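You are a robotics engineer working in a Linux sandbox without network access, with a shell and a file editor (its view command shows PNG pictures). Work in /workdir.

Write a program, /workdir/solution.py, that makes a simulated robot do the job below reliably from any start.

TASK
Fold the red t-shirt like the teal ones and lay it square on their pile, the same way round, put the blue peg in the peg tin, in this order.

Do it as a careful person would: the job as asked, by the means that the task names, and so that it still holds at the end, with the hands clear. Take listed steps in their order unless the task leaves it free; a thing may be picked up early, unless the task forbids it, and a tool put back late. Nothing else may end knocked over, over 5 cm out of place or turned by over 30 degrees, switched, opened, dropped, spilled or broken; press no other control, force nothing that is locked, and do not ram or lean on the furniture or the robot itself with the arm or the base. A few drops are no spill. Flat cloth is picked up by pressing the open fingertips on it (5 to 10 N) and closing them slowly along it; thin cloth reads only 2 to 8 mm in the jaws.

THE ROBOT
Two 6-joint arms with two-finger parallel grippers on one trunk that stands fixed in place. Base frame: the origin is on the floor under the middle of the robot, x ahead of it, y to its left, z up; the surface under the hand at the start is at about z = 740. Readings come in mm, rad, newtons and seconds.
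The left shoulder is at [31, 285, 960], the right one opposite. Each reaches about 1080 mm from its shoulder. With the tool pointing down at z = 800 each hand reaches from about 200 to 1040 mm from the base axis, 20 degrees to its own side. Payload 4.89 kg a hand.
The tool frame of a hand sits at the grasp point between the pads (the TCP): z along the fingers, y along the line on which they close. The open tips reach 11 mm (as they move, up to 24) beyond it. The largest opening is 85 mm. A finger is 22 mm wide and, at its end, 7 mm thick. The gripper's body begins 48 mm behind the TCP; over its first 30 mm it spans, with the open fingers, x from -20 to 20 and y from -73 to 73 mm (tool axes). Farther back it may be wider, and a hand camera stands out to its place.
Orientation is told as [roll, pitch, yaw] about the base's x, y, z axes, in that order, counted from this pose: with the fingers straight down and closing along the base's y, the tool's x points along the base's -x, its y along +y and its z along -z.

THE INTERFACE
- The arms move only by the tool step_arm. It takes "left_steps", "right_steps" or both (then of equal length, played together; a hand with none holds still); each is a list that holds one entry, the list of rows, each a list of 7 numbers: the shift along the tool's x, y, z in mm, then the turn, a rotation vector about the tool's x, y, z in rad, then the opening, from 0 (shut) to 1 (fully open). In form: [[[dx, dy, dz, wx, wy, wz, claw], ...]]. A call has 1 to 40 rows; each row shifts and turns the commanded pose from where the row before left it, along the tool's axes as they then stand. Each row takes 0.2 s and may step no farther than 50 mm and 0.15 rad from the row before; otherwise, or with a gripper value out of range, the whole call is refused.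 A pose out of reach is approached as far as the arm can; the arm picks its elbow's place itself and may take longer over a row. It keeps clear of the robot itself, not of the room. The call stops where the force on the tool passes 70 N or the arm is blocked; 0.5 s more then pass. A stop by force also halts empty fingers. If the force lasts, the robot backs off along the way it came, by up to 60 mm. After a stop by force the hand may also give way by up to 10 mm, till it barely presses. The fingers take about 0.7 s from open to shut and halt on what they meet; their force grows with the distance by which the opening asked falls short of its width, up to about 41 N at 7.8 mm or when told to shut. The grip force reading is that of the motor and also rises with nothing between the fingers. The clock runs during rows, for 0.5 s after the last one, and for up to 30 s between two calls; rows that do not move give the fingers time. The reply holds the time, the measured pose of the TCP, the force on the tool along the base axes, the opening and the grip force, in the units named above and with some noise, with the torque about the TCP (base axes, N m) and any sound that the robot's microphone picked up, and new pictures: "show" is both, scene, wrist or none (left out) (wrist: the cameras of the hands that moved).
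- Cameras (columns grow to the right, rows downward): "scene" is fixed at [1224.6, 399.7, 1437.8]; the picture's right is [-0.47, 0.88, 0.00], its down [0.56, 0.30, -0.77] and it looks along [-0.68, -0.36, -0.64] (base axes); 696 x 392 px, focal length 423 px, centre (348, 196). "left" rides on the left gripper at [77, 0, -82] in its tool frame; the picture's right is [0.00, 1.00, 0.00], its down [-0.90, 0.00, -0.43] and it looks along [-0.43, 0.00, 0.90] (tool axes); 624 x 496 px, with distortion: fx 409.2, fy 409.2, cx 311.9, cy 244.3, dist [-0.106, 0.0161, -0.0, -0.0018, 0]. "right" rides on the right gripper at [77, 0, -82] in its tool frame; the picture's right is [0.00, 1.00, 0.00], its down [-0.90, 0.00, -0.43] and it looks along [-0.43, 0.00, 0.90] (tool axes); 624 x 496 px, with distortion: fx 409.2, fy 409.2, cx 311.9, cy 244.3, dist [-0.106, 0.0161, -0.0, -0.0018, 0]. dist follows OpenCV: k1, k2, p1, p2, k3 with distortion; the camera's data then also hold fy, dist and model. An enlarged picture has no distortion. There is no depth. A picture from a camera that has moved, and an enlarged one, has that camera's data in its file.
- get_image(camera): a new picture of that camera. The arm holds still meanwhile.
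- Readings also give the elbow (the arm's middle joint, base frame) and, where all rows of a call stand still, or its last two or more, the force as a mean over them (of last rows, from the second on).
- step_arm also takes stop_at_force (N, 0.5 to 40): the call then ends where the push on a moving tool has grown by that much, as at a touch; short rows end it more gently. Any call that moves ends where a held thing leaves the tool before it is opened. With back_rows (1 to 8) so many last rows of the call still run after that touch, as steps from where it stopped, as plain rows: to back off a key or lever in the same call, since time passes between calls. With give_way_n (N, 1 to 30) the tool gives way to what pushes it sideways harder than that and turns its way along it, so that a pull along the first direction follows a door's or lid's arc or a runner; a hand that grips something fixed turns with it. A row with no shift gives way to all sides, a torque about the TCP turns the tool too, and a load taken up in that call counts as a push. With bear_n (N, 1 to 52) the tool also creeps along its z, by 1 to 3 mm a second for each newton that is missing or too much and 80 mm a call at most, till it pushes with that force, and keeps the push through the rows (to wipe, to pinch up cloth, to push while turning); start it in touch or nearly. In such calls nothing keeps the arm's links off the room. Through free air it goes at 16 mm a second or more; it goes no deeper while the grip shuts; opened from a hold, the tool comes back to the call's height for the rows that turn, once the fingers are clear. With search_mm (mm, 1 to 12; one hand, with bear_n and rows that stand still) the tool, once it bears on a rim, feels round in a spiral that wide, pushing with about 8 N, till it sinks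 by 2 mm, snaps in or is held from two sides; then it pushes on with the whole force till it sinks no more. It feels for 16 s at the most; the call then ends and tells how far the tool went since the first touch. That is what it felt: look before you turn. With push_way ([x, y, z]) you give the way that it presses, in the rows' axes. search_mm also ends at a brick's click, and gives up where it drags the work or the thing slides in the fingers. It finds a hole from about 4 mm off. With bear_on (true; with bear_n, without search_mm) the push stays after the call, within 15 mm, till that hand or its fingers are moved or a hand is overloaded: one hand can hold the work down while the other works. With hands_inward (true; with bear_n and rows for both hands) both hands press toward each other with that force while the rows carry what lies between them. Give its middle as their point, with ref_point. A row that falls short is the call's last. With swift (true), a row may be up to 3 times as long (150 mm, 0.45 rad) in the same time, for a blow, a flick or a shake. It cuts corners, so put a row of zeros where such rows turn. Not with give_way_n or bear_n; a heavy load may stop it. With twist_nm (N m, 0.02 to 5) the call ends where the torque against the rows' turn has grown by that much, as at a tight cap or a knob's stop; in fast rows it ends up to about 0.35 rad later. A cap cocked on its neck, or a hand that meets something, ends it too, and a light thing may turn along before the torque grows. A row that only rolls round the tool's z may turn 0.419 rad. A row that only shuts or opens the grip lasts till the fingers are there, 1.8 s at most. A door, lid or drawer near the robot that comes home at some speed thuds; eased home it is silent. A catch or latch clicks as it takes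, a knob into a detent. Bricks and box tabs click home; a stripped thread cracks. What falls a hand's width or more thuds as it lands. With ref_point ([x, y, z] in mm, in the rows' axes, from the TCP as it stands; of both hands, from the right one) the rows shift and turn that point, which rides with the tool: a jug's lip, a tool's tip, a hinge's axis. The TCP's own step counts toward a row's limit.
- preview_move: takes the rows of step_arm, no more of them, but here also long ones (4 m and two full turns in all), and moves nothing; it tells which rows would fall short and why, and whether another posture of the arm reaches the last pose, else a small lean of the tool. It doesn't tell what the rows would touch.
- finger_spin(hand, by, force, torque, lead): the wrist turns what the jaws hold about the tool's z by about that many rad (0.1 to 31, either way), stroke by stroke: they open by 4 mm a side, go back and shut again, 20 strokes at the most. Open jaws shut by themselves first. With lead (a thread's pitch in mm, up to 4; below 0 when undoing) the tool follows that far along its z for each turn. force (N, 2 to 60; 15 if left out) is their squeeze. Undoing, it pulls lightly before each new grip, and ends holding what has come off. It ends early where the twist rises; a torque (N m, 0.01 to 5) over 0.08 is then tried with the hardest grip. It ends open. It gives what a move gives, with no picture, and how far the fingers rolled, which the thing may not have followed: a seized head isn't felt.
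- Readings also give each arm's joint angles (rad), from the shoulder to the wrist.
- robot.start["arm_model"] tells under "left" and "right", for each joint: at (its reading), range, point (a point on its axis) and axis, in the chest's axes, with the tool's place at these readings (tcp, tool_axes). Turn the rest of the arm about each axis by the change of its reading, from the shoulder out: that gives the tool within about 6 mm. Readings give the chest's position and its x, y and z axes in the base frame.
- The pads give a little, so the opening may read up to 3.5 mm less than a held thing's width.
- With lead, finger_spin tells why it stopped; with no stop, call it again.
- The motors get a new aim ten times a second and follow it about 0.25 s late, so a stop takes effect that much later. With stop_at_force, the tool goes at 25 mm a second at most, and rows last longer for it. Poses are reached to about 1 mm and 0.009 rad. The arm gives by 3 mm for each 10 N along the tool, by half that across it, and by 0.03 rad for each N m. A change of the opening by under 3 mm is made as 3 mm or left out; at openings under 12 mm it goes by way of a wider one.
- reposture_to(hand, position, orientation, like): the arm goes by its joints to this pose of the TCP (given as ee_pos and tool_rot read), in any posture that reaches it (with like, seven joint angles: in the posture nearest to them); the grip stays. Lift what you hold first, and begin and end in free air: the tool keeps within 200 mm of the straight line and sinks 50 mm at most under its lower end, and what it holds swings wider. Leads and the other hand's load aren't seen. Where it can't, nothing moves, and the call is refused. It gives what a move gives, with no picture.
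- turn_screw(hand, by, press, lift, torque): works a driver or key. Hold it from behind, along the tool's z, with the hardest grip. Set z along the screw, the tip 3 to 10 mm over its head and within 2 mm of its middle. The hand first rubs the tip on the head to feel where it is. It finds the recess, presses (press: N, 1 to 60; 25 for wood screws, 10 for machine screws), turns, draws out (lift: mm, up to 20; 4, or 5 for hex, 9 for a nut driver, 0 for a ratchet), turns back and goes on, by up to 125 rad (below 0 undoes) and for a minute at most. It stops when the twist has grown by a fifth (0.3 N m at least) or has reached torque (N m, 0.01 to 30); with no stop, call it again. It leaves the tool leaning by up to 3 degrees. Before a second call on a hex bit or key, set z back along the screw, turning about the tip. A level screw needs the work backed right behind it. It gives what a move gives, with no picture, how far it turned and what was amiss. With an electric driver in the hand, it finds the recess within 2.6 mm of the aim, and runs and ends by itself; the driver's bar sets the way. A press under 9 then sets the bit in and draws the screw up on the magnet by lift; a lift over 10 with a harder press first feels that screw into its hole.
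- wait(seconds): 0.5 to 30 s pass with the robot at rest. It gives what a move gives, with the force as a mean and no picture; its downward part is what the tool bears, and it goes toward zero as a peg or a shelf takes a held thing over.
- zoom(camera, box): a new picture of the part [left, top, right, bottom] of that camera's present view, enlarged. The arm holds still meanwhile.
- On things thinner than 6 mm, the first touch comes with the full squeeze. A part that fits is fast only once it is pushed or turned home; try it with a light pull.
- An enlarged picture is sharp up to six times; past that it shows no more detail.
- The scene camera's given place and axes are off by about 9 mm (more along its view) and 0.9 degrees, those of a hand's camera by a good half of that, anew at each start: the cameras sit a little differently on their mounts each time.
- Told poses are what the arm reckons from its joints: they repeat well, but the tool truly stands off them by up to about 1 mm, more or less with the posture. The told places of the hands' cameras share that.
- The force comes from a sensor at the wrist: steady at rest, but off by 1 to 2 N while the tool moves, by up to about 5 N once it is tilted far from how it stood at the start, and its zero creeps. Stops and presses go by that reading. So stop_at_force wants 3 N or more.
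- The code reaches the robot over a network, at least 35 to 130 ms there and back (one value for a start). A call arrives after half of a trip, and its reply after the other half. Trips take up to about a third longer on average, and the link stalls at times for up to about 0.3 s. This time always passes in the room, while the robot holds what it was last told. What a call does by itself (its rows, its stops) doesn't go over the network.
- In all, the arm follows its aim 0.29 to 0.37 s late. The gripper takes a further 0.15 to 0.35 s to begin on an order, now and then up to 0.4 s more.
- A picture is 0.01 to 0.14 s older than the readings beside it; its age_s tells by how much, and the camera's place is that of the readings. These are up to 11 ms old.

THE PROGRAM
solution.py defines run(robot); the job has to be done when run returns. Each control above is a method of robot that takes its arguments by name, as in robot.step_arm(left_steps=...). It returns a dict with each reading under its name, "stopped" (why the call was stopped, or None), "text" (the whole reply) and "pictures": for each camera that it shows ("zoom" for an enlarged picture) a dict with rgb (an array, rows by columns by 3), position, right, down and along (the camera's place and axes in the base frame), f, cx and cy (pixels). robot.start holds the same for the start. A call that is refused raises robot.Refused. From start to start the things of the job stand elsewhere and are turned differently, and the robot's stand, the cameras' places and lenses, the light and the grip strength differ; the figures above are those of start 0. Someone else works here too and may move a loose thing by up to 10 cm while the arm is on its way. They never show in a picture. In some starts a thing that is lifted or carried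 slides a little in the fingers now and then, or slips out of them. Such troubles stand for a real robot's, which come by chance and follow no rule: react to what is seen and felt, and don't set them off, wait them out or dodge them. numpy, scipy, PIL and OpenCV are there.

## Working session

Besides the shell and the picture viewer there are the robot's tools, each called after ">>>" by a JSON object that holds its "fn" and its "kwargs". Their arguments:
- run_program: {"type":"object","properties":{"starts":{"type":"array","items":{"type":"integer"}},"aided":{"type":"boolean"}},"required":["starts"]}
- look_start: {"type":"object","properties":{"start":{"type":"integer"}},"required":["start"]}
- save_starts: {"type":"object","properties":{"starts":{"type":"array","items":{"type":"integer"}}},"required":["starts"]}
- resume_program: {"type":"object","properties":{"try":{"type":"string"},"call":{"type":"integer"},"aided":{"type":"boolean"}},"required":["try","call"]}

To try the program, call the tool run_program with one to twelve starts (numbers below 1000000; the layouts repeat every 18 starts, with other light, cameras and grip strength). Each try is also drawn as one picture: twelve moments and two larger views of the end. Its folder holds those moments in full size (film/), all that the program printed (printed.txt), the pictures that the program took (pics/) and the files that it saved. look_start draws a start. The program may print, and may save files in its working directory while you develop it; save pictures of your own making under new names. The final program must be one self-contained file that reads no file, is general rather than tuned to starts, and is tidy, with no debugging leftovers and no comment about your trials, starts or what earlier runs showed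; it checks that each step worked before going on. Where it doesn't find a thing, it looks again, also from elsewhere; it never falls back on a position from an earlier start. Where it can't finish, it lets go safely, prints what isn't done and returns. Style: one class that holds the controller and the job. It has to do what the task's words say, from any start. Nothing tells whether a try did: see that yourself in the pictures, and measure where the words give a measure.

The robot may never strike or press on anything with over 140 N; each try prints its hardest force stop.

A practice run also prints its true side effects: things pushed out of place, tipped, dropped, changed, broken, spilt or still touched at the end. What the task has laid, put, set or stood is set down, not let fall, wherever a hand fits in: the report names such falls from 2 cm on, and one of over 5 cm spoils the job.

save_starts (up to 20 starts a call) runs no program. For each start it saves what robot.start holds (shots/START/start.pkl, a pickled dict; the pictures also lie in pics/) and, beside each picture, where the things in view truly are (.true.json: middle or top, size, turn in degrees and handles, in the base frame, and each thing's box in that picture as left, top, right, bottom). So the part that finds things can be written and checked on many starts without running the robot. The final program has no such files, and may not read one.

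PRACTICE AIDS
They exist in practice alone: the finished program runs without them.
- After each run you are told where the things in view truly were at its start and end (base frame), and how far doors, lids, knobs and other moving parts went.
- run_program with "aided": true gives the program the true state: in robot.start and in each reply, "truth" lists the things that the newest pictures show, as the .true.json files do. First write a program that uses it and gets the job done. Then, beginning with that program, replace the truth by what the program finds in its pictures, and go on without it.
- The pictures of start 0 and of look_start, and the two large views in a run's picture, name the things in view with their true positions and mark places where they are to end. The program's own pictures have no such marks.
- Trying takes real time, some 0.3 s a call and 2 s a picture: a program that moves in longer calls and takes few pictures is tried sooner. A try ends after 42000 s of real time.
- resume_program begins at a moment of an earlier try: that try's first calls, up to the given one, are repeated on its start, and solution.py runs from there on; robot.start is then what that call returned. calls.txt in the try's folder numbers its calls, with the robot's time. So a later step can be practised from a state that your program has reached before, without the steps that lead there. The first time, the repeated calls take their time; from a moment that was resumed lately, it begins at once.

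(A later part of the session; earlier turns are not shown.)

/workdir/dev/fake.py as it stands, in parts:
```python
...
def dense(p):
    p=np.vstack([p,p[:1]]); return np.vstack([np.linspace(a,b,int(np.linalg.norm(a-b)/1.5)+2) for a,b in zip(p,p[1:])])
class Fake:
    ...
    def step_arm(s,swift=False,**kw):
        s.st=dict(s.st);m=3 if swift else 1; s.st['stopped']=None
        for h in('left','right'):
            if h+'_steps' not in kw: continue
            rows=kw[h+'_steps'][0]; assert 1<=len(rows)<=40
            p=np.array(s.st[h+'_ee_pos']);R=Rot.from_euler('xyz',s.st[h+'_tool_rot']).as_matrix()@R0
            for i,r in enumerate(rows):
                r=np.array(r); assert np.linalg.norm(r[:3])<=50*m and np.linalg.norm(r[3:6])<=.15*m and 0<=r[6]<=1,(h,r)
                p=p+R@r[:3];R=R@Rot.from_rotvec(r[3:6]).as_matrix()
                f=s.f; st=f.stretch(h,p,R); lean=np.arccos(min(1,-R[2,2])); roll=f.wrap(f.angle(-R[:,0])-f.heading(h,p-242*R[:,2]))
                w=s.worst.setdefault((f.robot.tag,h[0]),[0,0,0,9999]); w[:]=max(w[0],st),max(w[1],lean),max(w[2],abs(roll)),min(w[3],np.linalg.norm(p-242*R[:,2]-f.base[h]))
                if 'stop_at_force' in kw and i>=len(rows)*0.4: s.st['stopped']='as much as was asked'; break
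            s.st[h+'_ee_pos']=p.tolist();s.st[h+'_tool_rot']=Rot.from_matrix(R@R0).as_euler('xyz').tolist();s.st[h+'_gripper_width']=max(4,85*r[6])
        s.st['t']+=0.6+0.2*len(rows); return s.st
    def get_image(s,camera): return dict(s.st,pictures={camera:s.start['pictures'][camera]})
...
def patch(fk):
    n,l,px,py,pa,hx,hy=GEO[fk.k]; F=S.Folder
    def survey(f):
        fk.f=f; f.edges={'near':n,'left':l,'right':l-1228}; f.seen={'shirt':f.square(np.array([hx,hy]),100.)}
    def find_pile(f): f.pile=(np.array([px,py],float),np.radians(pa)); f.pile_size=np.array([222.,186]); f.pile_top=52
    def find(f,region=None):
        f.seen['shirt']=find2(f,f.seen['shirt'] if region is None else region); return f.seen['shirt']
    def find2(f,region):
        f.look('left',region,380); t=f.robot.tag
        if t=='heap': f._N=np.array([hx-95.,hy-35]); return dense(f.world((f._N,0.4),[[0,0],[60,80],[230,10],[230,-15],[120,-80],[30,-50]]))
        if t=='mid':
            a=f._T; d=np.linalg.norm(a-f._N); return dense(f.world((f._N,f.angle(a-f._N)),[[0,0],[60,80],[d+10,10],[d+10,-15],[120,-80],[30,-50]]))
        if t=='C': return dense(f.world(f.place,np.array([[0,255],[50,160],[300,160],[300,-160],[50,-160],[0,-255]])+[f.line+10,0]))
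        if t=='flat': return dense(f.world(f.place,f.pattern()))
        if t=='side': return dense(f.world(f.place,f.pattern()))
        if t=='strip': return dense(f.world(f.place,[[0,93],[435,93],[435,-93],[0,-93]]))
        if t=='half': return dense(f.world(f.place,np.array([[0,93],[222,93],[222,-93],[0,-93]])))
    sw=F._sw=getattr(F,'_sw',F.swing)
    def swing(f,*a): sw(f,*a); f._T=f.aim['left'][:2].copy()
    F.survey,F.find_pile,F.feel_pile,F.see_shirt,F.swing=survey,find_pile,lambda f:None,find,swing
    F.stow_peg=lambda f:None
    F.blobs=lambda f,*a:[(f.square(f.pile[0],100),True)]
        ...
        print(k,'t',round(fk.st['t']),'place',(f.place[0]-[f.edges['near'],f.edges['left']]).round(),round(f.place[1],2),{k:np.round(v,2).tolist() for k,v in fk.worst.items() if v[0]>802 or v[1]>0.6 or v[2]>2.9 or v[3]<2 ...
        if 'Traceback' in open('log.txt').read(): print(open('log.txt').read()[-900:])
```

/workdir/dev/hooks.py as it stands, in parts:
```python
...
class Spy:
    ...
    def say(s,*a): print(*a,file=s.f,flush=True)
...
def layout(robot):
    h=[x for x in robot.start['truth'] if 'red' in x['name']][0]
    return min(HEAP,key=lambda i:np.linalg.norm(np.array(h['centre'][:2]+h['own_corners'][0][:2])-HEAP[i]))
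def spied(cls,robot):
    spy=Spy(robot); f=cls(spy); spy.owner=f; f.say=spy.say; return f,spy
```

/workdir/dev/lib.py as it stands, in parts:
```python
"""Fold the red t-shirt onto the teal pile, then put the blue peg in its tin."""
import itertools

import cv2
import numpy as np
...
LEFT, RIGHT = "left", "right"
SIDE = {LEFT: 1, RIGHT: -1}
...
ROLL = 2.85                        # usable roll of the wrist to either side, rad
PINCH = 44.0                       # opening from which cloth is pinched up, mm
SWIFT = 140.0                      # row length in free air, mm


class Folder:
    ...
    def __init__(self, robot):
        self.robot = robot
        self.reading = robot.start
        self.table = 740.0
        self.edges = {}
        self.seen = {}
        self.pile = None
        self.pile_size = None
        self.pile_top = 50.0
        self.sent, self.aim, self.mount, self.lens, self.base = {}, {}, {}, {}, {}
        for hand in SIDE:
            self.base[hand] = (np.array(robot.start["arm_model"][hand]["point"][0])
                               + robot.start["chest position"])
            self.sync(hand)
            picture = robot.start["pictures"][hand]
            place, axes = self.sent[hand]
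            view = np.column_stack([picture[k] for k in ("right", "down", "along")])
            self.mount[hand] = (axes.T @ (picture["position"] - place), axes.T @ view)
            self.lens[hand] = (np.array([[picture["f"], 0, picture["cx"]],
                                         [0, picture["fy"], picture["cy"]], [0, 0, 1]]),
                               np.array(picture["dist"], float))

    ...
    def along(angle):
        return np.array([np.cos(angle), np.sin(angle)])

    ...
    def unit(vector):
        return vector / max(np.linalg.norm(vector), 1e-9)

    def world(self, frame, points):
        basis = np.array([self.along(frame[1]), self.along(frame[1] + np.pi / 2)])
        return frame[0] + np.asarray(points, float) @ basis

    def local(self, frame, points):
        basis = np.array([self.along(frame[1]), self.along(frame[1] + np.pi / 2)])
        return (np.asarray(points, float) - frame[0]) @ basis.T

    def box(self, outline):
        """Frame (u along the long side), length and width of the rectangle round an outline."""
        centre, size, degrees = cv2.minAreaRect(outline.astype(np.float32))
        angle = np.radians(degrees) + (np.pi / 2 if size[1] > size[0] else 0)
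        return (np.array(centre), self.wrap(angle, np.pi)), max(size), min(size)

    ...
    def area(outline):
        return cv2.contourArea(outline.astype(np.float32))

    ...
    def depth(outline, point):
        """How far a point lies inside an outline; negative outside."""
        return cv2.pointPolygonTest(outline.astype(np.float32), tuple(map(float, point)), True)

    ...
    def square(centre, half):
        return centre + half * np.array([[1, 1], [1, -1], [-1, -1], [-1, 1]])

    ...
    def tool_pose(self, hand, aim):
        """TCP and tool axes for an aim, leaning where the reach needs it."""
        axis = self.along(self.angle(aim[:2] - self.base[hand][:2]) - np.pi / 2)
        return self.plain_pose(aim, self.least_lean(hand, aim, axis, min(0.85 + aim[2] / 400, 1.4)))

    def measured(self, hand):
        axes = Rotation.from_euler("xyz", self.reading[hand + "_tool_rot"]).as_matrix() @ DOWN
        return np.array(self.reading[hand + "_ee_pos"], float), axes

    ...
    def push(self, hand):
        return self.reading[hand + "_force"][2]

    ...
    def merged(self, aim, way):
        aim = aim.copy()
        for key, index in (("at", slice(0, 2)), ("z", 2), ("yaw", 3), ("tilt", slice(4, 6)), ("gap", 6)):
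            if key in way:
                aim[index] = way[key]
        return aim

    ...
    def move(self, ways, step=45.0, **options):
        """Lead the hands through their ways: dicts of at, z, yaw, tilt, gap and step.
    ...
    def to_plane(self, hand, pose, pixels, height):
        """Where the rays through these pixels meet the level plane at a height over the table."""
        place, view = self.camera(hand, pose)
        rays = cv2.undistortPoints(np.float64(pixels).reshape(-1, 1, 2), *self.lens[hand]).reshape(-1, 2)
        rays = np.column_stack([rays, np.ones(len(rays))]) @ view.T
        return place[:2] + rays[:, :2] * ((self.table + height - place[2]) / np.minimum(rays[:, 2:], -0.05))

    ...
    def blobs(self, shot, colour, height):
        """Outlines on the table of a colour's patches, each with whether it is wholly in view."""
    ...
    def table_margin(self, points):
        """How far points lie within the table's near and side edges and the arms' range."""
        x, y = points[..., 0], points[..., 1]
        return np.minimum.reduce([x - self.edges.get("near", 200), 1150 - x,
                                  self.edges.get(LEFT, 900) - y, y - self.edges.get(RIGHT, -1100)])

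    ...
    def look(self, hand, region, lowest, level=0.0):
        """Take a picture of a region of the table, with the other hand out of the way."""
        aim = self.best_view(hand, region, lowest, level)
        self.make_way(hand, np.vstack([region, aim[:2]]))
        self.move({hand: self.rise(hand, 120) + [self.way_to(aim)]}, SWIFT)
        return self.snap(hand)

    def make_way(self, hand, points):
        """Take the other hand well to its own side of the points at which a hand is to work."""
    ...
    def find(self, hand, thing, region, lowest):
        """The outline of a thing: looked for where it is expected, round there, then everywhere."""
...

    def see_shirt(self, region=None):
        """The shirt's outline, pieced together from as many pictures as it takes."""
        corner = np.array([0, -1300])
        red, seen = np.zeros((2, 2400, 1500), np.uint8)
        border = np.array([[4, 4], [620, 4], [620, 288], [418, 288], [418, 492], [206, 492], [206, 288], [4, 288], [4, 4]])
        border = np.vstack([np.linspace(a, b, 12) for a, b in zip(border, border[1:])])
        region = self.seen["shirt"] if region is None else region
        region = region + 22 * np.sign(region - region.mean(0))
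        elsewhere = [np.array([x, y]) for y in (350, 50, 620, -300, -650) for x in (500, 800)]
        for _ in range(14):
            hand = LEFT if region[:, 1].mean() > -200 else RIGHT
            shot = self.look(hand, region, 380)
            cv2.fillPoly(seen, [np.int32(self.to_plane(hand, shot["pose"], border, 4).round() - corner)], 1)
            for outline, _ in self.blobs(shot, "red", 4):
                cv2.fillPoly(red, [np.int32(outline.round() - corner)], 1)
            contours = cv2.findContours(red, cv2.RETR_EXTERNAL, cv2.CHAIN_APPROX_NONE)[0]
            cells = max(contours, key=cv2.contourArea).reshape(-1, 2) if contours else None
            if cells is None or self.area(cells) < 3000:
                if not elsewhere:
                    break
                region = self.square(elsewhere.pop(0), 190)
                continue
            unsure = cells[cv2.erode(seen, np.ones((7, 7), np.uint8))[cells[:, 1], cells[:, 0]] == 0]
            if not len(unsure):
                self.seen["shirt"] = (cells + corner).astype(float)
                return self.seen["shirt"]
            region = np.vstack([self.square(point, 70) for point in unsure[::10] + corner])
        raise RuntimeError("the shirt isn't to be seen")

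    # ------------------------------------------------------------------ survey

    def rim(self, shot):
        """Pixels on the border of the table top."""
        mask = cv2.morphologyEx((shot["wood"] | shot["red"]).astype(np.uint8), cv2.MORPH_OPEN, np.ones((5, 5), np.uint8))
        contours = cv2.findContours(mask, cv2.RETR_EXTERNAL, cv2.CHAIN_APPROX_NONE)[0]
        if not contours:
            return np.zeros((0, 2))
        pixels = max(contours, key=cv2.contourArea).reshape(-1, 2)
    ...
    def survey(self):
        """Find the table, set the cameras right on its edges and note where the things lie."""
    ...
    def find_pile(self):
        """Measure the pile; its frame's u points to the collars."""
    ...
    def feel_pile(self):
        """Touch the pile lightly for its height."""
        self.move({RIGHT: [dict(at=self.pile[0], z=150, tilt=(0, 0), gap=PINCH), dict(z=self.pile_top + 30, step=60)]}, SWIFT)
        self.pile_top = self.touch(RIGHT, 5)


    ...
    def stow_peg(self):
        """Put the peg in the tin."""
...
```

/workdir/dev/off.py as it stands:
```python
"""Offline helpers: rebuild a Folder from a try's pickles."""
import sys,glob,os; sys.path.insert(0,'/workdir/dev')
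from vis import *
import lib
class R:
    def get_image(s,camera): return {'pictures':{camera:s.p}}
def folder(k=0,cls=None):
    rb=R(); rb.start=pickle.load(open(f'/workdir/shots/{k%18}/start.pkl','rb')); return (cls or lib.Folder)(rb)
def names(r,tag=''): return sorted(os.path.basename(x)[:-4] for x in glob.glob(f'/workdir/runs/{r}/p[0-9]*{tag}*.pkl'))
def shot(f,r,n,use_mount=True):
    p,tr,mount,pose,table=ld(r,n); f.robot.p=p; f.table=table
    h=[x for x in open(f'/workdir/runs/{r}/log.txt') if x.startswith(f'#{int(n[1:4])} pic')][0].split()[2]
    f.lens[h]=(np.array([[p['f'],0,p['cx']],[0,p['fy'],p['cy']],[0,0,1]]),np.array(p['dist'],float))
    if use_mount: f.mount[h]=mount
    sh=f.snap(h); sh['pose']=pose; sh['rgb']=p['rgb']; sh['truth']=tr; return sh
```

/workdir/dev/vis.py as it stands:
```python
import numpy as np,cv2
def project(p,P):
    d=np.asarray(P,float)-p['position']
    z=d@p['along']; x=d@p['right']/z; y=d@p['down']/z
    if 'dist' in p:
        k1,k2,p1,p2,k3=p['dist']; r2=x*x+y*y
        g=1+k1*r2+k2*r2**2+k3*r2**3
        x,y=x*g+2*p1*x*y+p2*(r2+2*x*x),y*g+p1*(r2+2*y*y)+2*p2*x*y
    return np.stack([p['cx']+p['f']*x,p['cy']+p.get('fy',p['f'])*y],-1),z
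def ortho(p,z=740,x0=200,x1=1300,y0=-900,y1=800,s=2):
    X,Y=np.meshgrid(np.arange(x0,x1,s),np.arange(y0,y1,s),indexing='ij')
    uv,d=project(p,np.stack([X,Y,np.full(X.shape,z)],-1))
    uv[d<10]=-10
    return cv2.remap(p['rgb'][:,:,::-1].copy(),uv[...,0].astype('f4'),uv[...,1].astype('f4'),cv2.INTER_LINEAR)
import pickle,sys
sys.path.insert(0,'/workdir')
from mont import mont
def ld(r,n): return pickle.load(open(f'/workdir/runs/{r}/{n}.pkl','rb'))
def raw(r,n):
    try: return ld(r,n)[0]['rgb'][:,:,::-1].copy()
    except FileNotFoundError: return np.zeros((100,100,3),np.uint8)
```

```bash
cd /workdir && cp -r src /tmp/src_013 && python3 - <<'E'
import re
a=open('src/a_head.py').read()
a=a.replace('''import itertools

import cv2''','''import contextlib
import itertools

import cv2''')
a=a.replace('''SWIFT = 140.0                      # row length in free air, mm
''','''SWIFT = 140.0                      # row length in free air, mm
LINE = 85.0                        # how far from the neck the sleeves' line is laid, mm
''')
a=a.replace('''        self.pile_top = 50.0
''','''        self.pile_top = 50.0
        self.place = None          # where the shirt is to lie flat
        self.frame = None          # where it does, once it is flat
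        self.cuffs = {}
        self.face_up = False
        self.hung_out = False
''')
a=a.replace('''    def measured(self, hand):''','''    def clearance(self, ways):
        """How near the middle joint of either wrist comes to the other wrist at the end of these ways."""
        poses = {hand: self.tool_pose(hand, self.merged(self.aim[hand], way)) for hand, way in ways.items()}
        wrists = {hand: (place - 242 * axes[:, 2])[:2] for hand, (place, axes) in poses.items()}
        return min(np.linalg.norm(wrists[hand] - 100 * self.along(self.heading(hand, wrists[hand])) - wrists[other])
                   for hand, other in itertools.permutations(SIDE))

    def measured(self, hand):''')
a=a.rstrip('\n')+'''

    def let_go(self):
        """Set down whatever the hands hold, then open and raise them."""
        holding = [hand for hand in SIDE if self.aim[hand][6] < 1 and self.gap(hand) > 0.25]
        with contextlib.suppress(RuntimeError):
            if holding:
                self.move({hand: [dict(z=min(self.aim[hand][2], self.pile_top + 50))] for hand in holding})
                self.move({hand: [dict(z=3)] for hand in holding}, 5, stop_at_force=4)
        for hand in SIDE:
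            with contextlib.suppress(RuntimeError):
                self.move({hand: [dict(gap=max(self.aim[hand][6], 34))] + self.rise(hand, 150)})
'''
open('src/a_head.py','w').write(a)

b=open('src/b_vision.py').read()
old=b[b.index('    def see_shirt('):b.index('    # ------------------------------------------------------------------ survey')]
new='''    def see_shirt(self, region, level=4.0):
        """The shirt's outline at a height, pieced together from as many pictures as it takes."""
        corner = np.array([0, -1300])
        red, blue, seen = np.zeros((3, 2400, 1500), np.uint8)
        border = np.array([[4, 4], [620, 4], [620, 288], [418, 288], [418, 492], [206, 492], [206, 288], [4, 288], [4, 4]])
        border = np.vstack([np.linspace(a, b, 12) for a, b in zip(border, border[1:])])
        region = region + 22 * np.sign(region - region.mean(0))
        elsewhere = [np.array([x, y]) for y in (350, 50, 620, -300, -650) for x in (500, 800)]
        for _ in range(14):
            hand = LEFT if region[:, 1].mean() > (-200 if level < 20 else 100) else RIGHT
            shot = self.look(hand, region, 380, level)
            cv2.fillPoly(seen, [np.int32(self.to_plane(hand, shot["pose"], border, level).round() - corner)], 1)
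            for colour, chart in (("red", red), ("blue", blue)):
                for outline, _ in self.blobs(shot, colour, level):
                    cv2.fillPoly(chart, [np.int32(outline.round() - corner)], 1)
            contours = cv2.findContours(red, cv2.RETR_EXTERNAL, cv2.CHAIN_APPROX_NONE)[0]
            cells = max(contours, key=cv2.contourArea).reshape(-1, 2) if contours else None
            if cells is None or self.area(cells) < 3000:
                if not elsewhere:
                    break
                region = self.square(elsewhere.pop(0), 190)
                continue
            unsure = cells[cv2.erode(seen, np.ones((7, 7), np.uint8))[cells[:, 1], cells[:, 0]] == 0]
            if not len(unsure):
                self.face_up = np.count_nonzero(blue & red) > 600  # the print is on the front
                self.seen["shirt"] = (cells + corner).astype(float)
                return self.seen["shirt"]
            region = np.vstack([self.square(point, 70) for point in unsure[::10] + corner])
        raise RuntimeError("the shirt isn't to be seen")

'''
b=b.replace(old,new)
open('src/b_vision.py','w').write(b)
E
cat > src/c_cloth.py <<'E'

    # ------------------------------------------------------- handling of cloth

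    def pinch(self, grips, level=0.0):
        """Pinch up cloth, farther in where the fingers come up empty.

        A grip is a stance, the spot at which the fingers meet, and how far they rise while closing.
        """
        middle = self.seen["shirt"].mean(0)
        for attempt in range(2):
            self.close_on(grips, level - attempt)
            shifts = {hand: 11 * self.unit(middle - grips[hand][1]) for hand in grips if self.gap(hand) < 0.8}
            grips = {hand: (dict(grips[hand][0], at=grips[hand][0]["at"] + shift), grips[hand][1] + shift, grips[hand][2])
                     for hand, shift in shifts.items()}
            if not grips:
                return
        raise RuntimeError("the fingers get no cloth")

    def close_on(self, grips, level):
        self.move({hand: [dict(z=max(self.aim[hand][2], 130)), dict(grip[0], z=level + 130, gap=PINCH),
                          dict(z=level + 30, step=70)] for hand, grip in grips.items()}, SWIFT)
        idle = {hand: self.push(hand) for hand in grips}
        self.move({hand: [dict(z=level + 0.5)] for hand in grips}, 12)
        ways = {}
        for hand, (stance, spot, rise) in grips.items():
            ease = np.clip((self.push(hand) - idle[hand] - 6) * 0.25, -1.5, 10)
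            ways[hand] = [dict(at=stance["at"] + (spot - stance["at"]) * share, gap=gap,
                               z=level + ease + rise * (1 - gap / PINCH))
                          for share, gap in ((0.1, 30), (0.35, 15), (0.7, 0), (1, 0))]
            if np.allclose(spot, stance["at"]):
                ways[hand] = ways[hand][-1:]
        self.move(ways)

    def check_grip(self, hands):
        for hand in hands:
            if self.gap(hand) < 0.25:
                raise RuntimeError(f"the {hand} hand holds no cloth")

    def edge_grip(self, hand, spot, outward, prefer=None, thickness=0.0):
        """A grip in which one finger stays on a spot while the other comes in along the table from outward."""
        stance = self.stance(hand, spot, outward, prefer)
        line = self.along(stance["yaw"] + np.pi / 2)
        line *= np.sign(line @ self.along(outward))
        stance["at"] = spot + line * PINCH / 2
        stance["tilt"] = stance["tilt"] + thickness / PINCH * self.along(self.angle(line) + np.pi / 2)
        return stance, spot, thickness

    def release(self, hands, gap=PINCH, wipe=(0, 0)):
        """Open the fingers, wipe the pinched fold flat and lift off."""
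        ways = {}
        for hand in hands:
            at, z = self.aim[hand][:2], self.aim[hand][2]
            ways[hand] = [dict(gap=gap), dict(at=at + wipe, z=z + 2, step=15), dict(z=z + 40, step=25), dict(z=z + 85)]
        self.move(ways)

    def pair(self):
        """Frame midway between the hands, with the left one on its left, and their distance."""
        left, right = self.aim[LEFT][:2], self.aim[RIGHT][:2]
        return ((left + right) / 2, self.angle(left - right) - np.pi / 2), np.linalg.norm(left - right)

    def carry(self, frame, path, span=None, **options):
        """Lead both hands side by side through points (u, height, row length, lean toward +u) of a frame.

        They lean apart where their wrists would meet.
        """
        (_, angle), apart = self.pair()
        turn = self.wrap(frame[1] - angle)
        ways = []
        for point in path:
            u, z, step, lean = point + (45, 0)[len(point) - 2:]
            for splay in np.linspace(0, 0.24, 9):
                way = {hand: dict(at=self.world(frame, (u, side * (span or apart) / 2)), z=z, step=step,
                                  yaw=self.aim[hand][3] + turn, tilt=self.world((0, frame[1]), (-side * splay, lean)))
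                       for hand, side in SIDE.items()}
                if self.clearance(way) > 98:
                    break
            ways.append(way)
        self.move({hand: [way[hand] for way in ways] for hand in SIDE}, **options)
        self.check_grip(SIDE)

    def corner(self, outline, frame, direction, among=None):
        """The point of an outline that lies farthest in a direction of a frame, in that frame."""
        points = self.local(frame, outline)
        points = points if among is None else points[among(*points.T)]
        if not len(points):
            raise RuntimeError("the shirt doesn't lie as expected")
        return points[(points @ direction).argmax()]

    def profile(self, outline, frame, stations):
        """How far the outline reaches to the left and to the right at each u."""
        u, v = self.local(frame, outline).T
        return np.array([[(side * v[abs(u - station) < 8]).max(initial=0) for station in stations] for side in (1, -1)])

    def oblong(self, frame, start, end, half):
        return self.world(frame, [[start, half], [start, -half], [end, -half], [end, half]])

    # --------------------------------------------------------- spreading it out

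    @staticmethod
    def pattern():
        """Rough outline of the flat shirt; u runs from the neck to the hem."""
        half = np.array([[0, 55], [40, 160], [120, 255], [200, 200], [170, 160],
                         [235, 160], [300, 160], [365, 160], [435, 160]])
        return np.vstack([half, half[::-1] * [1, -1]])

    def off_pile(self, points):
        """How far points lie from the pile."""
        return np.linalg.norm(np.maximum(abs(self.local(self.pile, points)) - self.pile_size / 2, 0), axis=-1)

    def strain(self, hand, points):
        """How far points lie outside the ring in which a hand works upright."""
        distance = self.distance(hand, points)
        return np.maximum(distance - 915, 0) + 5 * np.maximum(distance - 1010, 0) + 3 * np.maximum(340 - distance, 0)

    def plan_place(self):
        """The frame in which the flat shirt lies on the table, clear of the pile and within reach."""
        pattern = self.pattern()
        clearance = np.interp(pattern[:, 0], [200, 365], [32, 100])
        margin = np.where(pattern[:, 0] > 50, 0, 25)

        def cost(frame):
            points = self.world(frame, pattern)
            over = (np.maximum(margin - self.table_margin(points), 0).max()
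                    + np.maximum(clearance - self.off_pile(points), 0).max())
            reach = sum(self.strain(hand, self.world(frame, [[20, side * 65], [415, side * 140], [425, side * 62]])).max()
                        for hand, side in SIDE.items())
            return 8 * over + 0.6 * reach + 200 * abs(frame[1]) + 0.2 * frame[0][0]

        near, left = self.edges["near"], self.edges[LEFT]
        return min(((np.array([near + x, left - y]), angle) for x in range(25, 120, 10) for y in range(215, 310, 5)
                    for angle in np.linspace(-0.3, 0.15, 10)), key=cost)

    def tip_of(self, outline, corner, radius=30):
        """The middle of the cloth round a corner of the outline."""
        grid = np.mgrid[-radius:radius + 1:4, -radius:radius + 1:4].reshape(2, -1).T
        grid = corner + grid[np.linalg.norm(grid, axis=1) <= radius]
        outline = outline[::3]
        return np.mean([point for point in grid if self.depth(outline, point) > 0] or [corner], axis=0)

    def tips(self, outline):
        """The two points of an outline that lie farthest apart.

        Where hanging the shirt out by them has shown no hem, a corner that hung down replaces one.
        """
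        hull = cv2.convexHull(outline.astype(np.float32)).reshape(-1, 2).astype(float)
        pairs = itertools.combinations(hull, 2)
        if self.hung_out:
            u = self.local(self.place, hull)[:, 0]
            ends = [self.world(self.place, self.corner(outline, self.place, (-0.5, side))) for side in (1, -1)]
            pairs = itertools.product(ends, hull[u > (u.min() + u.max()) / 2])
        return max(pairs, key=lambda pair: np.linalg.norm(pair[0] - pair[1]))

    def swing(self, choices):
        """Draw one tip round the other, to where both hands reach it.

        A choice is a tip, its pivot, the direction in which it is to lie from that, and a surcharge.
        """
        def cost(option):
            (_, pivot, direction, surcharge), miss, length = option
            spot = pivot + length * self.along(direction + miss)
            return (6 * max(75 - self.off_pile(spot), 0) + 6 * max(50 - self.table_margin(spot), 0)
                    + self.strain(RIGHT, spot) + self.strain(LEFT, spot) + 80 * abs(miss) - length + surcharge)

        options = itertools.product(choices, np.linspace(-0.75, 0.55, 14), range(290, 366, 15))
        (tip, pivot, direction, _), miss, length = min(options, key=cost)
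        start, radius = self.angle(tip - pivot), np.linalg.norm(tip - pivot)
        sweep = self.wrap(direction + miss - start + 2) - 2
        goal = pivot + length * self.along(start + sweep)
        stance = self.stance(LEFT, tip, start + np.pi / 2, direction + miss - sweep)
        self.make_way(LEFT, [tip, goal])
        self.pinch({LEFT: (stance, tip, 0)})
        heading = self.heading(LEFT, goal)
        twist = np.clip(stance["yaw"] + sweep, heading - ROLL, heading + ROLL) - stance["yaw"]
        ways = [dict(at=pivot + (radius + (length - radius) * share) * self.along(start + sweep * share), z=height,
                     yaw=stance["yaw"] + twist * share, tilt=(0, 0)) for share, height in ((0.33, 85), (0.66, 85), (1, 35))]
        self.move({LEFT: [dict(z=65)] + ways + [dict(z=5, step=30)]})
        self.check_grip([LEFT])
        self.release([LEFT], 60)
        return np.vstack([self.seen["shirt"], self.square(goal, 20)])

    def hang_out(self, left, right):
        """Lift the shirt by two tips, draw it taut and lay it down toward the robot."""
        across = self.angle(left - right)
        self.pinch({LEFT: (self.stance(LEFT, left, across + np.pi / 2, across - np.pi), left, 0),
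                    RIGHT: (self.stance(RIGHT, right, across + np.pi / 2, across), right, 0)})
        self.carry(self.pair()[0], [(0, 170)])
        self.carry(self.place, [(330, 420)], min(self.pair()[1] + 60, 440))
        self.carry(self.place, [(330, 420, 6)], 504, stop_at_force=3)
        self.carry(self.place, [(LINE + 400, 400), (LINE + 370, 330), (LINE + 20, 38), (LINE, 11, 30)], self.pair()[1] - 6)
        self.release(SIDE, 52)
        self.hung_out = True
        return self.world(self.place, [[LINE - 30, 255], [LINE - 30, -255], [LINE + 290, 170], [LINE + 290, -190]])

    def fit_hem(self, outline):
        """Frame in the middle of the hem, with u outward, or None where the outline shows no hem."""
        tree = cKDTree(outline)

        def misses(x):
            sides = [(u, side * x[3]) for side in (1, -1) for u in np.linspace(-160, -35, 8)]
            hem = [(0, v) for v in np.linspace(30 - x[3], x[3] - 30, 14)]
            return np.append(tree.query(self.world((x[:2], x[2]), sides + hem))[0], (x[3] - 160) / 6)

        guesses = []
        for angle in np.radians(range(-180, 180, 4)):
            u, v = self.local((0, angle), outline).T
            band = v[abs(u - u.max() + 90) < 50]
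            if len(band):
                origin = self.world((0, angle), (u.max() - 6, (band.min() + band.max()) / 2))
                guesses.append(np.array([*origin, angle, np.ptp(band) / 2]))
        guess = min(guesses, key=lambda x: abs(misses(x)).mean())
        fit = least_squares(misses, guess, loss="soft_l1", f_scale=3, x_scale=[1, 1, 0.005, 1], max_nfev=25).x
        return (fit[:2], fit[2]) if abs(misses(fit)).mean() < 4.5 and 130 < fit[3] < 180 else None

    def hem_corner(self, outline, frame, side):
        return self.corner(outline, frame, (1, side), lambda u, v: u > u.max() - 110)

    def lay_by_hem(self, outline, hem):
        """Raise the shirt by the corners of its hem till the collar falls back, and draw it out flat."""
        inset = 22
        self.pinch({hand: self.edge_grip(hand, self.world(hem, self.hem_corner(outline, hem, side) - (inset, side * inset)),
                                         hem[1] + side * np.pi / 4, self.wrap(hem[1]) - side * np.pi / 2, 2)
                    for hand, side in SIDE.items()})
        self.carry(self.pair()[0], [(-20, 60)])
        self.carry(self.place, [(230, 160)])
        self.carry(self.place, [(230, 160, 5)], 304, stop_at_force=3)
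        span, end = self.pair()[1] - 6, self.pattern()[:, 0].max() - inset
        self.carry(self.place, [(LINE + 20, 250), (LINE - 80, 300)], span)
        self.carry(self.place, [(LINE + 20, 260), (end - 45, 32), (end, 7, 25)], span)
        self.release(SIDE, PINCH, 12 * self.along(self.place[1]))
        return self.world(self.place, self.pattern())

    def spread(self, outline):
        """One step toward a shirt that lies flat on its face, with the hem away from the robot.

        Like each step of the folding, it returns the region in which the shirt is to be looked for next.
        """
        hem = self.fit_hem(outline)
        tips = self.tips(outline) if hem is None else [self.world(hem, self.corner(outline, hem, (0, side))) for side in (1, -1)]
        right, left = sorted((self.tip_of(outline, tip) for tip in tips), key=lambda point: point[1])
        self.hung_out = False
        if hem is not None and abs(self.wrap(hem[1] - self.place[1])) < 0.7:
            length = -self.local(hem, outline)[:, 0].min()
            frame = self.world(hem, (-length, 0)), self.wrap(hem[1])
            if length < 415 or np.linalg.norm(self.local(self.place, [frame[0], hem[0]]) - [[0, 0], [length, 0]], axis=1).max() > 55:
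                return self.lay_by_hem(outline, hem)
            if self.face_up:
                return self.swing([(left, right, 0.0, 0)])
            self.frame = frame
            self.cuffs = {side: self.cuff(outline, side) for side in (1, -1)}
            return self.fold(outline)
        if (left[1] - right[1] > 250 and abs(self.angle(left - right) - np.pi / 2) < 0.95
                and self.distance(RIGHT, right) < 1030):
            return self.hang_out(left, right)
        near, far = sorted((left, right), key=lambda point: point[0])
        return self.swing([(far, near, -1.65, 0), (near, far, 1.65, 250)])

    # ------------------------------------------------------------------ folding

    def turn_in(self, side, spot, path):
        """Fold a side over: lead a spot through points (u, v, height) of the shirt's frame and lay it down."""
        outward, lean = self.frame[1] + side * np.pi / 2, 0.55
        points = self.world(self.frame, [spot] + [point[:2] for point in path])
        ends = np.array([points[0], points[-1] - 140 * lean * self.along(outward)])
        hand = LEFT if self.strain(LEFT, ends).max() < self.strain(RIGHT, ends).max() + 30 else RIGHT
        self.make_way(hand, points)
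        self.pinch({hand: self.edge_grip(hand, points[0], outward, self.frame[1], 2)})
        self.move({hand: [dict(at=point, z=z, step=30, tilt=lean * (i + 1) / len(path) * self.along(outward - np.pi / 2))
                          for i, (point, (_, _, z)) in enumerate(zip(points[1:], path))]})
        self.check_grip([hand])
        self.release([hand], 30, -25 * self.along(outward))

    def fold_corner(self, outline, side):
        """Lay a corner of the hem onto the middle of the back."""
        short, across = self.var[:2]
        spot = self.hem_corner(outline, self.frame, side) - (18, side * 22)
        goal = np.array([spot[0] - short, side * across])
        self.turn_in(side, spot, [(*(spot + (goal - spot) * share - (back, 0)), z) for share, back, z in
                                  ((0.15, 8, 40), (0.6, 16, 62), (1.1, 14, 36), (1.05, 4, 16), (1, 0, 10))])

    def cuff(self, outline, side):
        """The spot at which a sleeve is gripped, in the shirt's frame."""
        tip = self.corner(outline, self.frame, (0, side), lambda u, v: u < 280)
        if self.var[2]:
            station = min(tip[0] + self.var[2], max(tip[0], 150))
            return self.corner(outline, self.frame, (0, side), lambda u, v: abs(u - station) < 4) - (0, side * 26)
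        return tip + 32 * self.unit(self.local(self.frame, self.tip_of(outline, self.world(self.frame, tip), 50)) - tip)

    def fold_sleeve(self, outline, side):
        """Lay a sleeve across the back, to the mirror image of where it lay flat."""
        _, _, down, tug, extra = self.var
        spot, flat, width = self.cuff(outline, side), self.cuffs[side], self.pile_size[1]
        spot[1] -= side * max(58 - self.off_pile(self.world(self.frame, spot + (0, side * PINCH / 2))), 0)
        goal = np.array([flat[0] - tug, side * (width + 2 - extra - (2 * abs(flat[1]) + 220 - 0.5 * down) / 3)])
        if np.linalg.norm(spot - flat) > 80:
            goal = np.array([spot[0], side * (width - extra) - spot[1]])
        level, radius = 11 if side > 0 else 16, abs(spot[1] - goal[1]) / 2
        self.turn_in(side, spot, [(*(spot + (goal - spot) * share), level + rise * radius) for share, rise in
                                  ((0.1, 0.35), (0.5, 0.85), (0.88, 0.35), (1, 0.1), (1, 0))])

    def centre_line(self, outline, frame):
        """The frame along the middle of a folded shirt, from its near end, and the shirt's length."""
        u = self.local(frame, outline)[:, 0]
        stations = np.arange(u.min() + 50, u.max() - 25, 20)
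        left, right = self.profile(outline, frame, stations)
        slope, offset = np.polyfit(stations, (left - right) / 2, 1)
        frame = self.world(frame, (0, offset)), frame[1] + slope
        u = self.local(frame, outline)[:, 0]
        return (self.world(frame, (u.min(), 0)), frame[1]), np.ptp(u)

    def take_end(self, outline, frame, way, inset, margin, level, thickness):
        """Pinch the near (way -1) or far (way 1) end at both corners; returns the u of the grips."""
        u = np.mean([self.corner(outline, frame, (way, 0), lambda _, v: abs(v - side * 55) < 11)[0] for side in (1, -1)])
        u -= way * inset
        left, right = self.profile(outline, frame, [u])[:, 0]
        half = np.clip((left + right) / 2 - margin, 50, 70)
        self.pinch({hand: self.edge_grip(hand, self.world(frame, (u, (left - right) / 2 + side * half)),
                                         frame[1] + (way < 0) * np.pi, frame[1] - side * np.pi / 2, thickness)
                    for hand, side in SIDE.items()}, level)
        return u

    def fold_in_half(self, outline):
        """Carry the hem over to the collar."""
        self.frame, length = self.centre_line(outline, self.frame)
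        start, end = self.take_end(outline, self.frame, 1, 28, 26, 0.5, 5), 23
        self.carry(self.frame, [(start + (end - start) * share, 18 + rise * (start - end), 32)
                                for share, rise in ((0.08, 0.105), (0.5, 0.35), (0.88, 0.14), (1, 0))])
        self.release(SIDE, 34, -28 * self.along(self.frame[1]))
        return self.oblong(self.frame, 0, length / 2 + 10, 100)

    def lay_on_pile(self, outline, frame, way, level):
        """Peel the folded shirt off by its fold, at its near or far end, and draw it onto the pile from the far side."""
        inset, top = 42, self.pile_top
        tail = self.corner(outline, frame, (-way, 0))[0]
        held = self.take_end(outline, frame, way, inset, 30, level + 1, 9)
        hang = abs(held - tail)
        clear = hang + top + 45
        self.carry(frame, [(held - way * 15, level + 50, 25), (tail + way * 50, level + hang - 20, 35), (tail + way * 30, clear, 35)])
        start, end = self.pile_size[0] / 2 + 15, (inset - hang) / 2 - 12
        self.carry(self.pile, [(start, clear, 45, -0.5), (start, clear, 45, -0.5), (start, hang + top - 12, 20, -0.5)])
        self.carry(self.pile, [(end + 25, top + 42, 22, -0.45), (end, top + 10, 12, -0.45)])
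        self.release(SIDE, PINCH, -16 * self.along(self.pile[1]))
        self.frame = None
        return self.oblong(self.pile, -115, 115, 100)

    def fold(self, outline):
        """The fold that the outline calls for: hem corners, sleeves, the hem to the collar, then onto the pile."""
        u, v = self.local(self.frame, outline).T
        if abs(u.min()) < 50 and 400 < np.ptp(u) < 490:
            for turn_in, part in ((self.fold_corner, u > u.max() - 45), (self.fold_sleeve, u < 280)):
                sides = [side for side in (1, -1) if (side * v[part]).max() > 132]
                for side in sides:
                    turn_in(outline, side)
                if sides:
                    return outline if turn_in == self.fold_corner else self.oblong(self.frame, 0, u.max(), 110)
            return self.fold_in_half(outline)
        if abs(u.min()) < 50 and 190 < np.ptp(u) < 270 and np.ptp(v) < 260:
            self.find_pile()
            return self.lay_on_pile(outline, self.centre_line(outline, self.frame)[0], 1, 0)
        self.frame = None
        return self.spread(outline)
E
cat > src/e_job.py <<'E'

    # --------------------------------------------------------------------- job

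    def on_pile(self, outline):
        return self.off_pile(self.box(outline)[0][0]) == 0

    def fold_shirt(self):
        """Look at the shirt and take the step that its shape calls for, till it lies on the pile."""
        region, trouble = self.seen["shirt"], "it doesn't come into shape"
        for _ in range(30):
            try:
                outline = self.see_shirt(region, self.pile_top + 20 if self.on_pile(region) else 4)
                if self.on_pile(outline):
                    return outline
                region = self.spread(outline) if self.frame is None else self.fold(outline)
            except RuntimeError as error:
                print(f"Trying again: {error}.")
                trouble = error
                self.let_go()
                region = self.seen["shirt"]
        raise RuntimeError(trouble)
E
cat > dev/build.sh <<'E'
cd /workdir; cat src/a_head.py src/b_vision.py src/c_cloth.py src/d_peg.py src/e_job.py > dev/lib.py; cat dev/lib.py dev/hooks.py dev/$1.py > solution.py
E
cat > dev/t7.py <<'E'
V1,V2,V3,V4,V5,V6=(-8,8,0,10,6),(-8,20,0,10,10),(-8,8,25,10,14),(-8,20,25,10,18),(-8,8,40,10,22),(-8,20,40,20,26)
VAR={6:V3,0:V1,4:V2,9:V4,10:V5,12:V6,14:V3,1:V4,2:V1,5:V2,13:V5,16:V6,3:V4,7:V4,8:V4,11:V4,15:V4,17:V4}
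def watch(f,spy):
    for name in('swing','hang_out','lay_by_hem','fold_corner','fold_sleeve','fold_in_half','lay_on_pile','stow_peg'):
        def wrap(name=name,fn=getattr(f,name)):
            def g(*a,**k):
                spy.tag=name.replace('_','-'); spy.say('STEP',name)
                if name=='fold_in_half': spy.say('RES prof',f.profile(a[0],f.frame,range(40,421,42)).round().astype(int).tolist())
                if name=='lay_on_pile': p=f.local(a[1],a[0]); spy.say('RES half',p.min(0).round(),p.max(0).round())
                return fn(*a,**k)
            return g
        setattr(f,name,wrap())
    te=f.take_end
    def take_end(*a):
        u=te(*a); spy.say('RES gaps',f.gap(LEFT),f.gap(RIGHT),round(f.pair()[1])); return u
    f.take_end=take_end
def report(f,spy,o):
    p=f.local(f.pile,o); spy.say('RES',spy.tag,p.min(0).round(),p.max(0).round(),f.profile(o,f.pile,range(-90,91,30)).round().astype(int).tolist()); spy.get_image('scene')
def run(robot):
    f,spy=spied(Folder,robot); k=layout(robot); watch(f,spy)
    f.var=VAR[k]; spy.say('RES',k,VAR[k])
    try:
        spy.tag='survey'; f.survey()
        spy.tag='pile'; f.find_pile(); f.feel_pile(); f.find_pile()
        f.place=f.plan_place()
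        spy.say('RES pile',f.pile[0].round(1),round(np.degrees(f.pile[1]),1),f.pile_size.round(),round(f.pile_top,1),f.place[0].round(),round(f.place[1],2))
        spy.tag='heap'; o=f.fold_shirt(); report(f,spy,o)
        spy.tag='push'
        l,r=np.median(f.profile(o,f.pile,range(-70,11,10)),axis=1); edge=min((l+r)/2,96)-4; mid=(l-r)/2; z=f.pile_top+1.5
        P=lambda s,v:f.world(f.pile,(72,mid+s*(v+11)))
        st={h:f.stance(h,P(s,edge+45),f.pile[1],f.pile[1]-s*np.pi/2) for h,s in SIDE.items()}
        f.move({h:[dict(z=max(f.aim[h][2],180)),dict(st[h],z=180,gap=20),dict(z=z+30,step=60),dict(z=z,step=15)] for h,s in SIDE.items()},SWIFT)
        f.move({h:[dict(at=P(s,edge))] for h,s in SIDE.items()},8)
        f.move({h:[dict(at=P(s,edge+25),step=12),dict(z=170)] for h,s in SIDE.items()})
        o=f.see_shirt(o,f.pile_top+20); report(f,spy,o)
        reg=f.lay_on_pile(o,f.centre_line(o,f.pile)[0],-1,f.pile_top); spy.tag='relay'
        o=f.see_shirt(reg,f.pile_top+20); report(f,spy,o)
        f.stow_peg()
        print('ok')
    except Exception as e:
        spy.say(traceback.format_exc()); print('FAIL',spy.tag,str(e)[:80])
        try: spy.tag='fail'; spy.get_image('scene')
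        except Exception: pass
E
sh dev/build.sh t7
python3 - <<'E'
s=open('/workdir/dev/fake.py').read()
a=s.index("    def find(f,region=None):"); b=s.index("    sw=F._sw")
s=s[:a]+'''    def find(f,region,level=4):
        f.look('left' if level<20 else 'right',region,380,level); f.seen['shirt']=find2(f); return f.seen['shirt']
    def find2(f):
        t=f.robot.tag
        if t=='heap': f._N=np.array([hx-95.,hy-35]); return dense(f.world((f._N,0.4),[[0,0],[60,80],[230,10],[230,-15],[120,-80],[30,-50]]))
        if t=='swing':
            a=f._T; d=np.linalg.norm(a-f._N); return dense(f.world((f._N,f.angle(a-f._N)),[[0,0],[60,80],[d+10,10],[d+10,-15],[120,-80],[30,-50]]))
        if t=='hang-out': return dense(f.world(f.place,np.array([[0,255],[50,160],[300,160],[300,-160],[50,-160],[0,-255]])+[95,0]))
        if t=='lay-by-hem': return dense(f.world(f.place,f.pattern()))
        if t=='fold-corner':
            p=f.pattern().astype(float); p[:,1]=np.where(p[:,0]>230,np.sign(p[:,1])*np.interp(p[:,0],[200,400],[160,80]),p[:,1]); return dense(f.world(f.place,p))
        if t=='fold-sleeve': return dense(f.world(f.place,[[0,93],[435,73],[435,-73],[0,-93]]))
        if t=='fold-in-half': return dense(f.world(f.place,np.array([[0,93],[222,88],[222,-88],[0,-93]])))
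        return dense(f.oblong(f.pile,-112,112,95))
'''+s[b:]
s=s.replace("def swing(f,*a): sw(f,*a); f._T=f.aim['left'][:2].copy()","def swing(f,*a): r=sw(f,*a); f._T=f.aim['left'][:2].copy(); return r")
s=s.replace("w=s.worst.setdefault((f.robot.tag,h[0]),[0,0,0,9999])","w=s.worst.setdefault((f.robot.tag,h[0]),[0,0,0,9999])")
s=s.replace("        if 'Traceback' in","        print('   ',' '.join(l.split()[1][:6] for l in open('log.txt') if l.startswith('STEP')),f.place[0].round())\n        if 'Traceback' in")
open('/workdir/dev/fake.py','w').write(s)
E
time python3 dev/fake.py 0 1 2 3 4 5 6 7 8 9 10 11 12 13 14 15 16 17 2>&1 | cut -c1-420
```

```text
ok
0 t 151 place [  25 -285] 0.0 {}
    swing hang_o lay_by fold_c fold_c fold_s fold_s fold_i lay_on lay_on stow_p [395 172]
ok
1 t 174 place [  25 -255] 0.0 {('swing', 'l'): [800.0, 0.69, 2.62, 855.01], ('lay-on-pile', 'l'): [812.97, 1.23, 1.6, 526.27]}
    swing hang_o lay_by fold_c fold_c fold_s fold_s fold_i lay_on lay_on stow_p [445 -47]
ok
2 t 150 place [  35 -240] -0.15 {('fold-in-half', 'r'): [800.02, 0.68, 1.6, 526.32]}
    swing hang_o lay_by fold_c fold_c fold_s fold_s fold_i lay_on lay_on stow_p [405 368]
ok
3 t 151 place [  45 -220] -0.3 {('fold-in-half', 'r'): [800.0, 0.66, 1.6, 526.16]}
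    swing hang_o lay_by fold_c fold_c fold_s fold_s fold_i lay_on lay_on stow_p [465 388]
ok
4 t 150 place [  95 -270] -0.15 {}
    swing hang_o lay_by fold_c fold_c fold_s fold_s fold_i lay_on lay_on stow_p [365 289]
ok
5 t 151 place [  55 -290] -0.05 {}
    swing hang_o lay_by fold_c fold_c fold_s fold_s fold_i lay_on lay_on stow_p [374 318]
ok
6 t 150 place [  95 -230] -0.25 {}
    swing hang_o lay_by fold_c fold_c fold_s fold_s fold_i lay_on lay_on stow_p [364 429]
ok
7 t 150 place [  75 -255] 0.0 {}
    swing hang_o lay_by fold_c fold_c fold_s fold_s fold_i lay_on lay_on stow_p [345 204]
ok
8 t 150 place [  75 -235] -0.15 {}
    swing hang_o lay_by fold_c fold_c fold_s fold_s fold_i lay_on lay_on stow_p [345 225]
ok
9 t 149 place [  35 -280] 0.0 {}
    swing hang_o lay_by fold_c fold_c fold_s fold_s fold_i lay_on lay_on stow_p [356 229]
ok
10 t 150 place [  55 -255] 0.0 {}
    swing hang_o lay_by fold_c fold_c fold_s fold_s fold_i lay_on lay_on stow_p [374 254]
ok
11 t 152 place [  95 -215] -0.25 {('hang-out', 'l'): [800.0, 0.67, 2.16, 599.34], ('fold-in-half', 'r'): [800.02, 0.69, 1.69, 519.01]}
    swing hang_o lay_by fold_c fold_c fold_s fold_s fold_i lay_on lay_on stow_p [515 290]
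ok
12 t 150 place [  95 -295] 0.0 {}
    swing hang_o lay_by fold_c fold_c fold_s fold_s fold_i lay_on lay_on stow_p [364 263]
ok
13 t 150 place [  75 -260] 0.0 {}
    swing hang_o lay_by fold_c fold_c fold_s fold_s fold_i lay_on lay_on stow_p [344 199]
ok
14 t 150 place [  25 -255] 0.0 {}
    swing hang_o lay_by fold_c fold_c fold_s fold_s fold_i lay_on lay_on stow_p [395 203]
ok
15 t 150 place [  45 -230] -0.2 {}
    swing hang_o lay_by fold_c fold_c fold_s fold_s fold_i lay_on lay_on stow_p [365 378]
ok
16 t 152 place [  25 -225] -0.15 {('hang-out', 'r'): [800.02, 0.64, 1.6, 519.98], ('fold-in-half', 'r'): [800.02, 0.66, 1.6, 526.27]}
    swing hang_o lay_by fold_c fold_c fold_s fold_s fold_i lay_on lay_on stow_p [446 385]
ok
17 t 151 place [  25 -290] 0.0 {('fold-in-half', 'r'): [800.02, 0.63, 1.82, 513.53]}
    swing hang_o lay_by fold_c fold_c fold_s fold_s fold_i lay_on lay_on stow_p [445 218]
real	0m18.083s
user	0m17.446s
sys	0m0.593s
```

```bash
cd /workdir && cat > dev/replay.py <<'E'
import sys; sys.path.insert(0,'/workdir/dev')
from off import *
import collections
res=collections.Counter()
for r in sorted(sum((glob.glob(f'/workdir/runs/{p}_start*') for p in sys.argv[1:]),[])):
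    sts=[pickle.load(open(x,'rb')) for x in sorted(glob.glob(r+'/s[0-9]*.pkl'))]
    outs=[]
    for st in sts:
        o=st['seen'].get('shirt')
        if o is not None and st.get('place') is not None and (not outs or len(o)!=len(outs[-1])): outs.append(o)
    f=folder(); st=sts[-1]
    for k in('pile','pile_size','pile_top','place','edges'): setattr(f,k,st[k])
    f.var=(-8,20,25,10,18); log=[]
    for name in('swing','hang_out','lay_by_hem','fold_corner','fold_sleeve','fold_in_half','lay_on_pile','find_pile'):
        def g(*a,name=name):
            log.append(name[:7])
            if name=='hang_out': f.hung_out=True
        setattr(f,name,g)
    for o in outs[1:]:
        f.seen['shirt']=o; (f.spread if f.frame is None else f.fold)(o); log.append('|')
    s=' '.join(log); res[s]+=1
    if res[s]==1: print(os.path.basename(r),s)
print(list(res.values()))
E
python3 dev/replay.py 010 011 012 013
```

```text
Traceback (most recent call last):
  File "/workdir/dev/replay.py", line 11, in <module>
    f=folder(); st=sts[-1]
                   ~~~^^^^
IndexError: list index out of range
```

```bash
cd /workdir && sed -i 's/^    outs=\[\]/    outs=[]\n    if not sts: continue/' dev/replay.py && python3 dev/replay.py 010 011 012 013
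```

```text
011_start19 swing | swing | lay_by_ | fold_co fold_co | fold_sl fold_sl | fold_in | swing |
011_start21 swing | hang_ou | lay_by_ | fold_co fold_co | fold_sl fold_sl | fold_in |
011_start22 swing | hang_ou | lay_by_ | lay_by_ | hang_ou | swing | swing |
011_start24 swing | hang_ou | lay_by_ | fold_co fold_co | fold_sl fold_sl | fold_in | swing |
012_start37 swing | swing | lay_by_ | fold_co fold_co | fold_sl fold_sl | fold_in | find_pi lay_on_ |
012_start39 swing | hang_ou | lay_by_ | fold_co fold_co | fold_sl fold_sl | fold_in | find_pi lay_on_ |
012_start44 swing | hang_ou | lay_by_ | fold_co fold_co | fold_co fold_co | fold_sl fold_sl | fold_in | find_pi lay_on_ |
012_start51 swing | hang_ou | lay_by_ | fold_co fold_co | fold_co fold_co | fold_sl fold_sl | fold_in |
[1, 4, 1, 6, 2, 17, 1, 1]
```

```bash
cd /workdir && cat > /tmp/q.py <<'E'
import sys; sys.path.insert(0,'/workdir/dev')
from off import *
for r in sorted(glob.glob('/workdir/runs/01[123]_start*')):
    sts=[pickle.load(open(x,'rb')) for x in sorted(glob.glob(r+'/s[0-9]*.pkl'))]
    outs=[]
    for st in sts:
        o=st['seen'].get('shirt')
        if o is not None and st.get('place') is not None and (not outs or len(o)!=len(outs[-1])): outs.append(o)
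    f=folder(); f.place=sts[-1]['place']; s=os.path.basename(r)
    for o in outs[1:3]:
        right,left=sorted((f.tip_of(o,t) for t in f.tips(o)),key=lambda p:p[1])
        s+=' | dy %3d ang %.2f dR %4d hem %s'%(left[1]-right[1],f.angle(left-right)-np.pi/2,f.distance('right',right),f.fit_hem(o) is not None)
    print(s)
E
python3 /tmp/q.py; grep -c "pic.*flat" runs/012_start44/log.txt runs/012_start51/log.txt; grep "RES flat" runs/012_start44/log.txt runs/012_start51/log.txt runs/011_start22/log.txt
```

```text
011_start19 | dy 122 ang -0.97 dR  811 hem False | dy 183 ang -1.13 dR  468 hem False
runs/012_start44/log.txt:4
runs/012_start51/log.txt:4
runs/012_start44/log.txt:RES flat [-9.  7.] -0.025 446 163 0.8 150919 [[115.0, 221.0], [120.0, -225.0]]
runs/012_start44/log.txt:RES flat [ -6. -20.] 0.015 442 163 1.2 146152 [[91.0, 195.0], [114.0, -208.0]]
runs/012_start51/log.txt:RES flat [-7.  4.] 0.009 442 160 0.8 148240 [[113.0, 216.0], [116.0, -222.0]]
runs/012_start51/log.txt:RES flat [3. 3.] -0.01 436 161 1.0 138307 [[83.0, 176.0], [90.0, -175.0]]
runs/011_start22/log.txt:RES flat [14. -1.] -0.002 412 161 0.9 136024 [[79.0, 208.0], [128.0, -200.0]]Traceback (most recent call last):
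  File "/tmp/q.py", line 9, in <module>
    f=folder(); f.place=sts[-1]['place']; s=os.path.basename(r)
                        ~~~^^^^
IndexError: list index out of range
```

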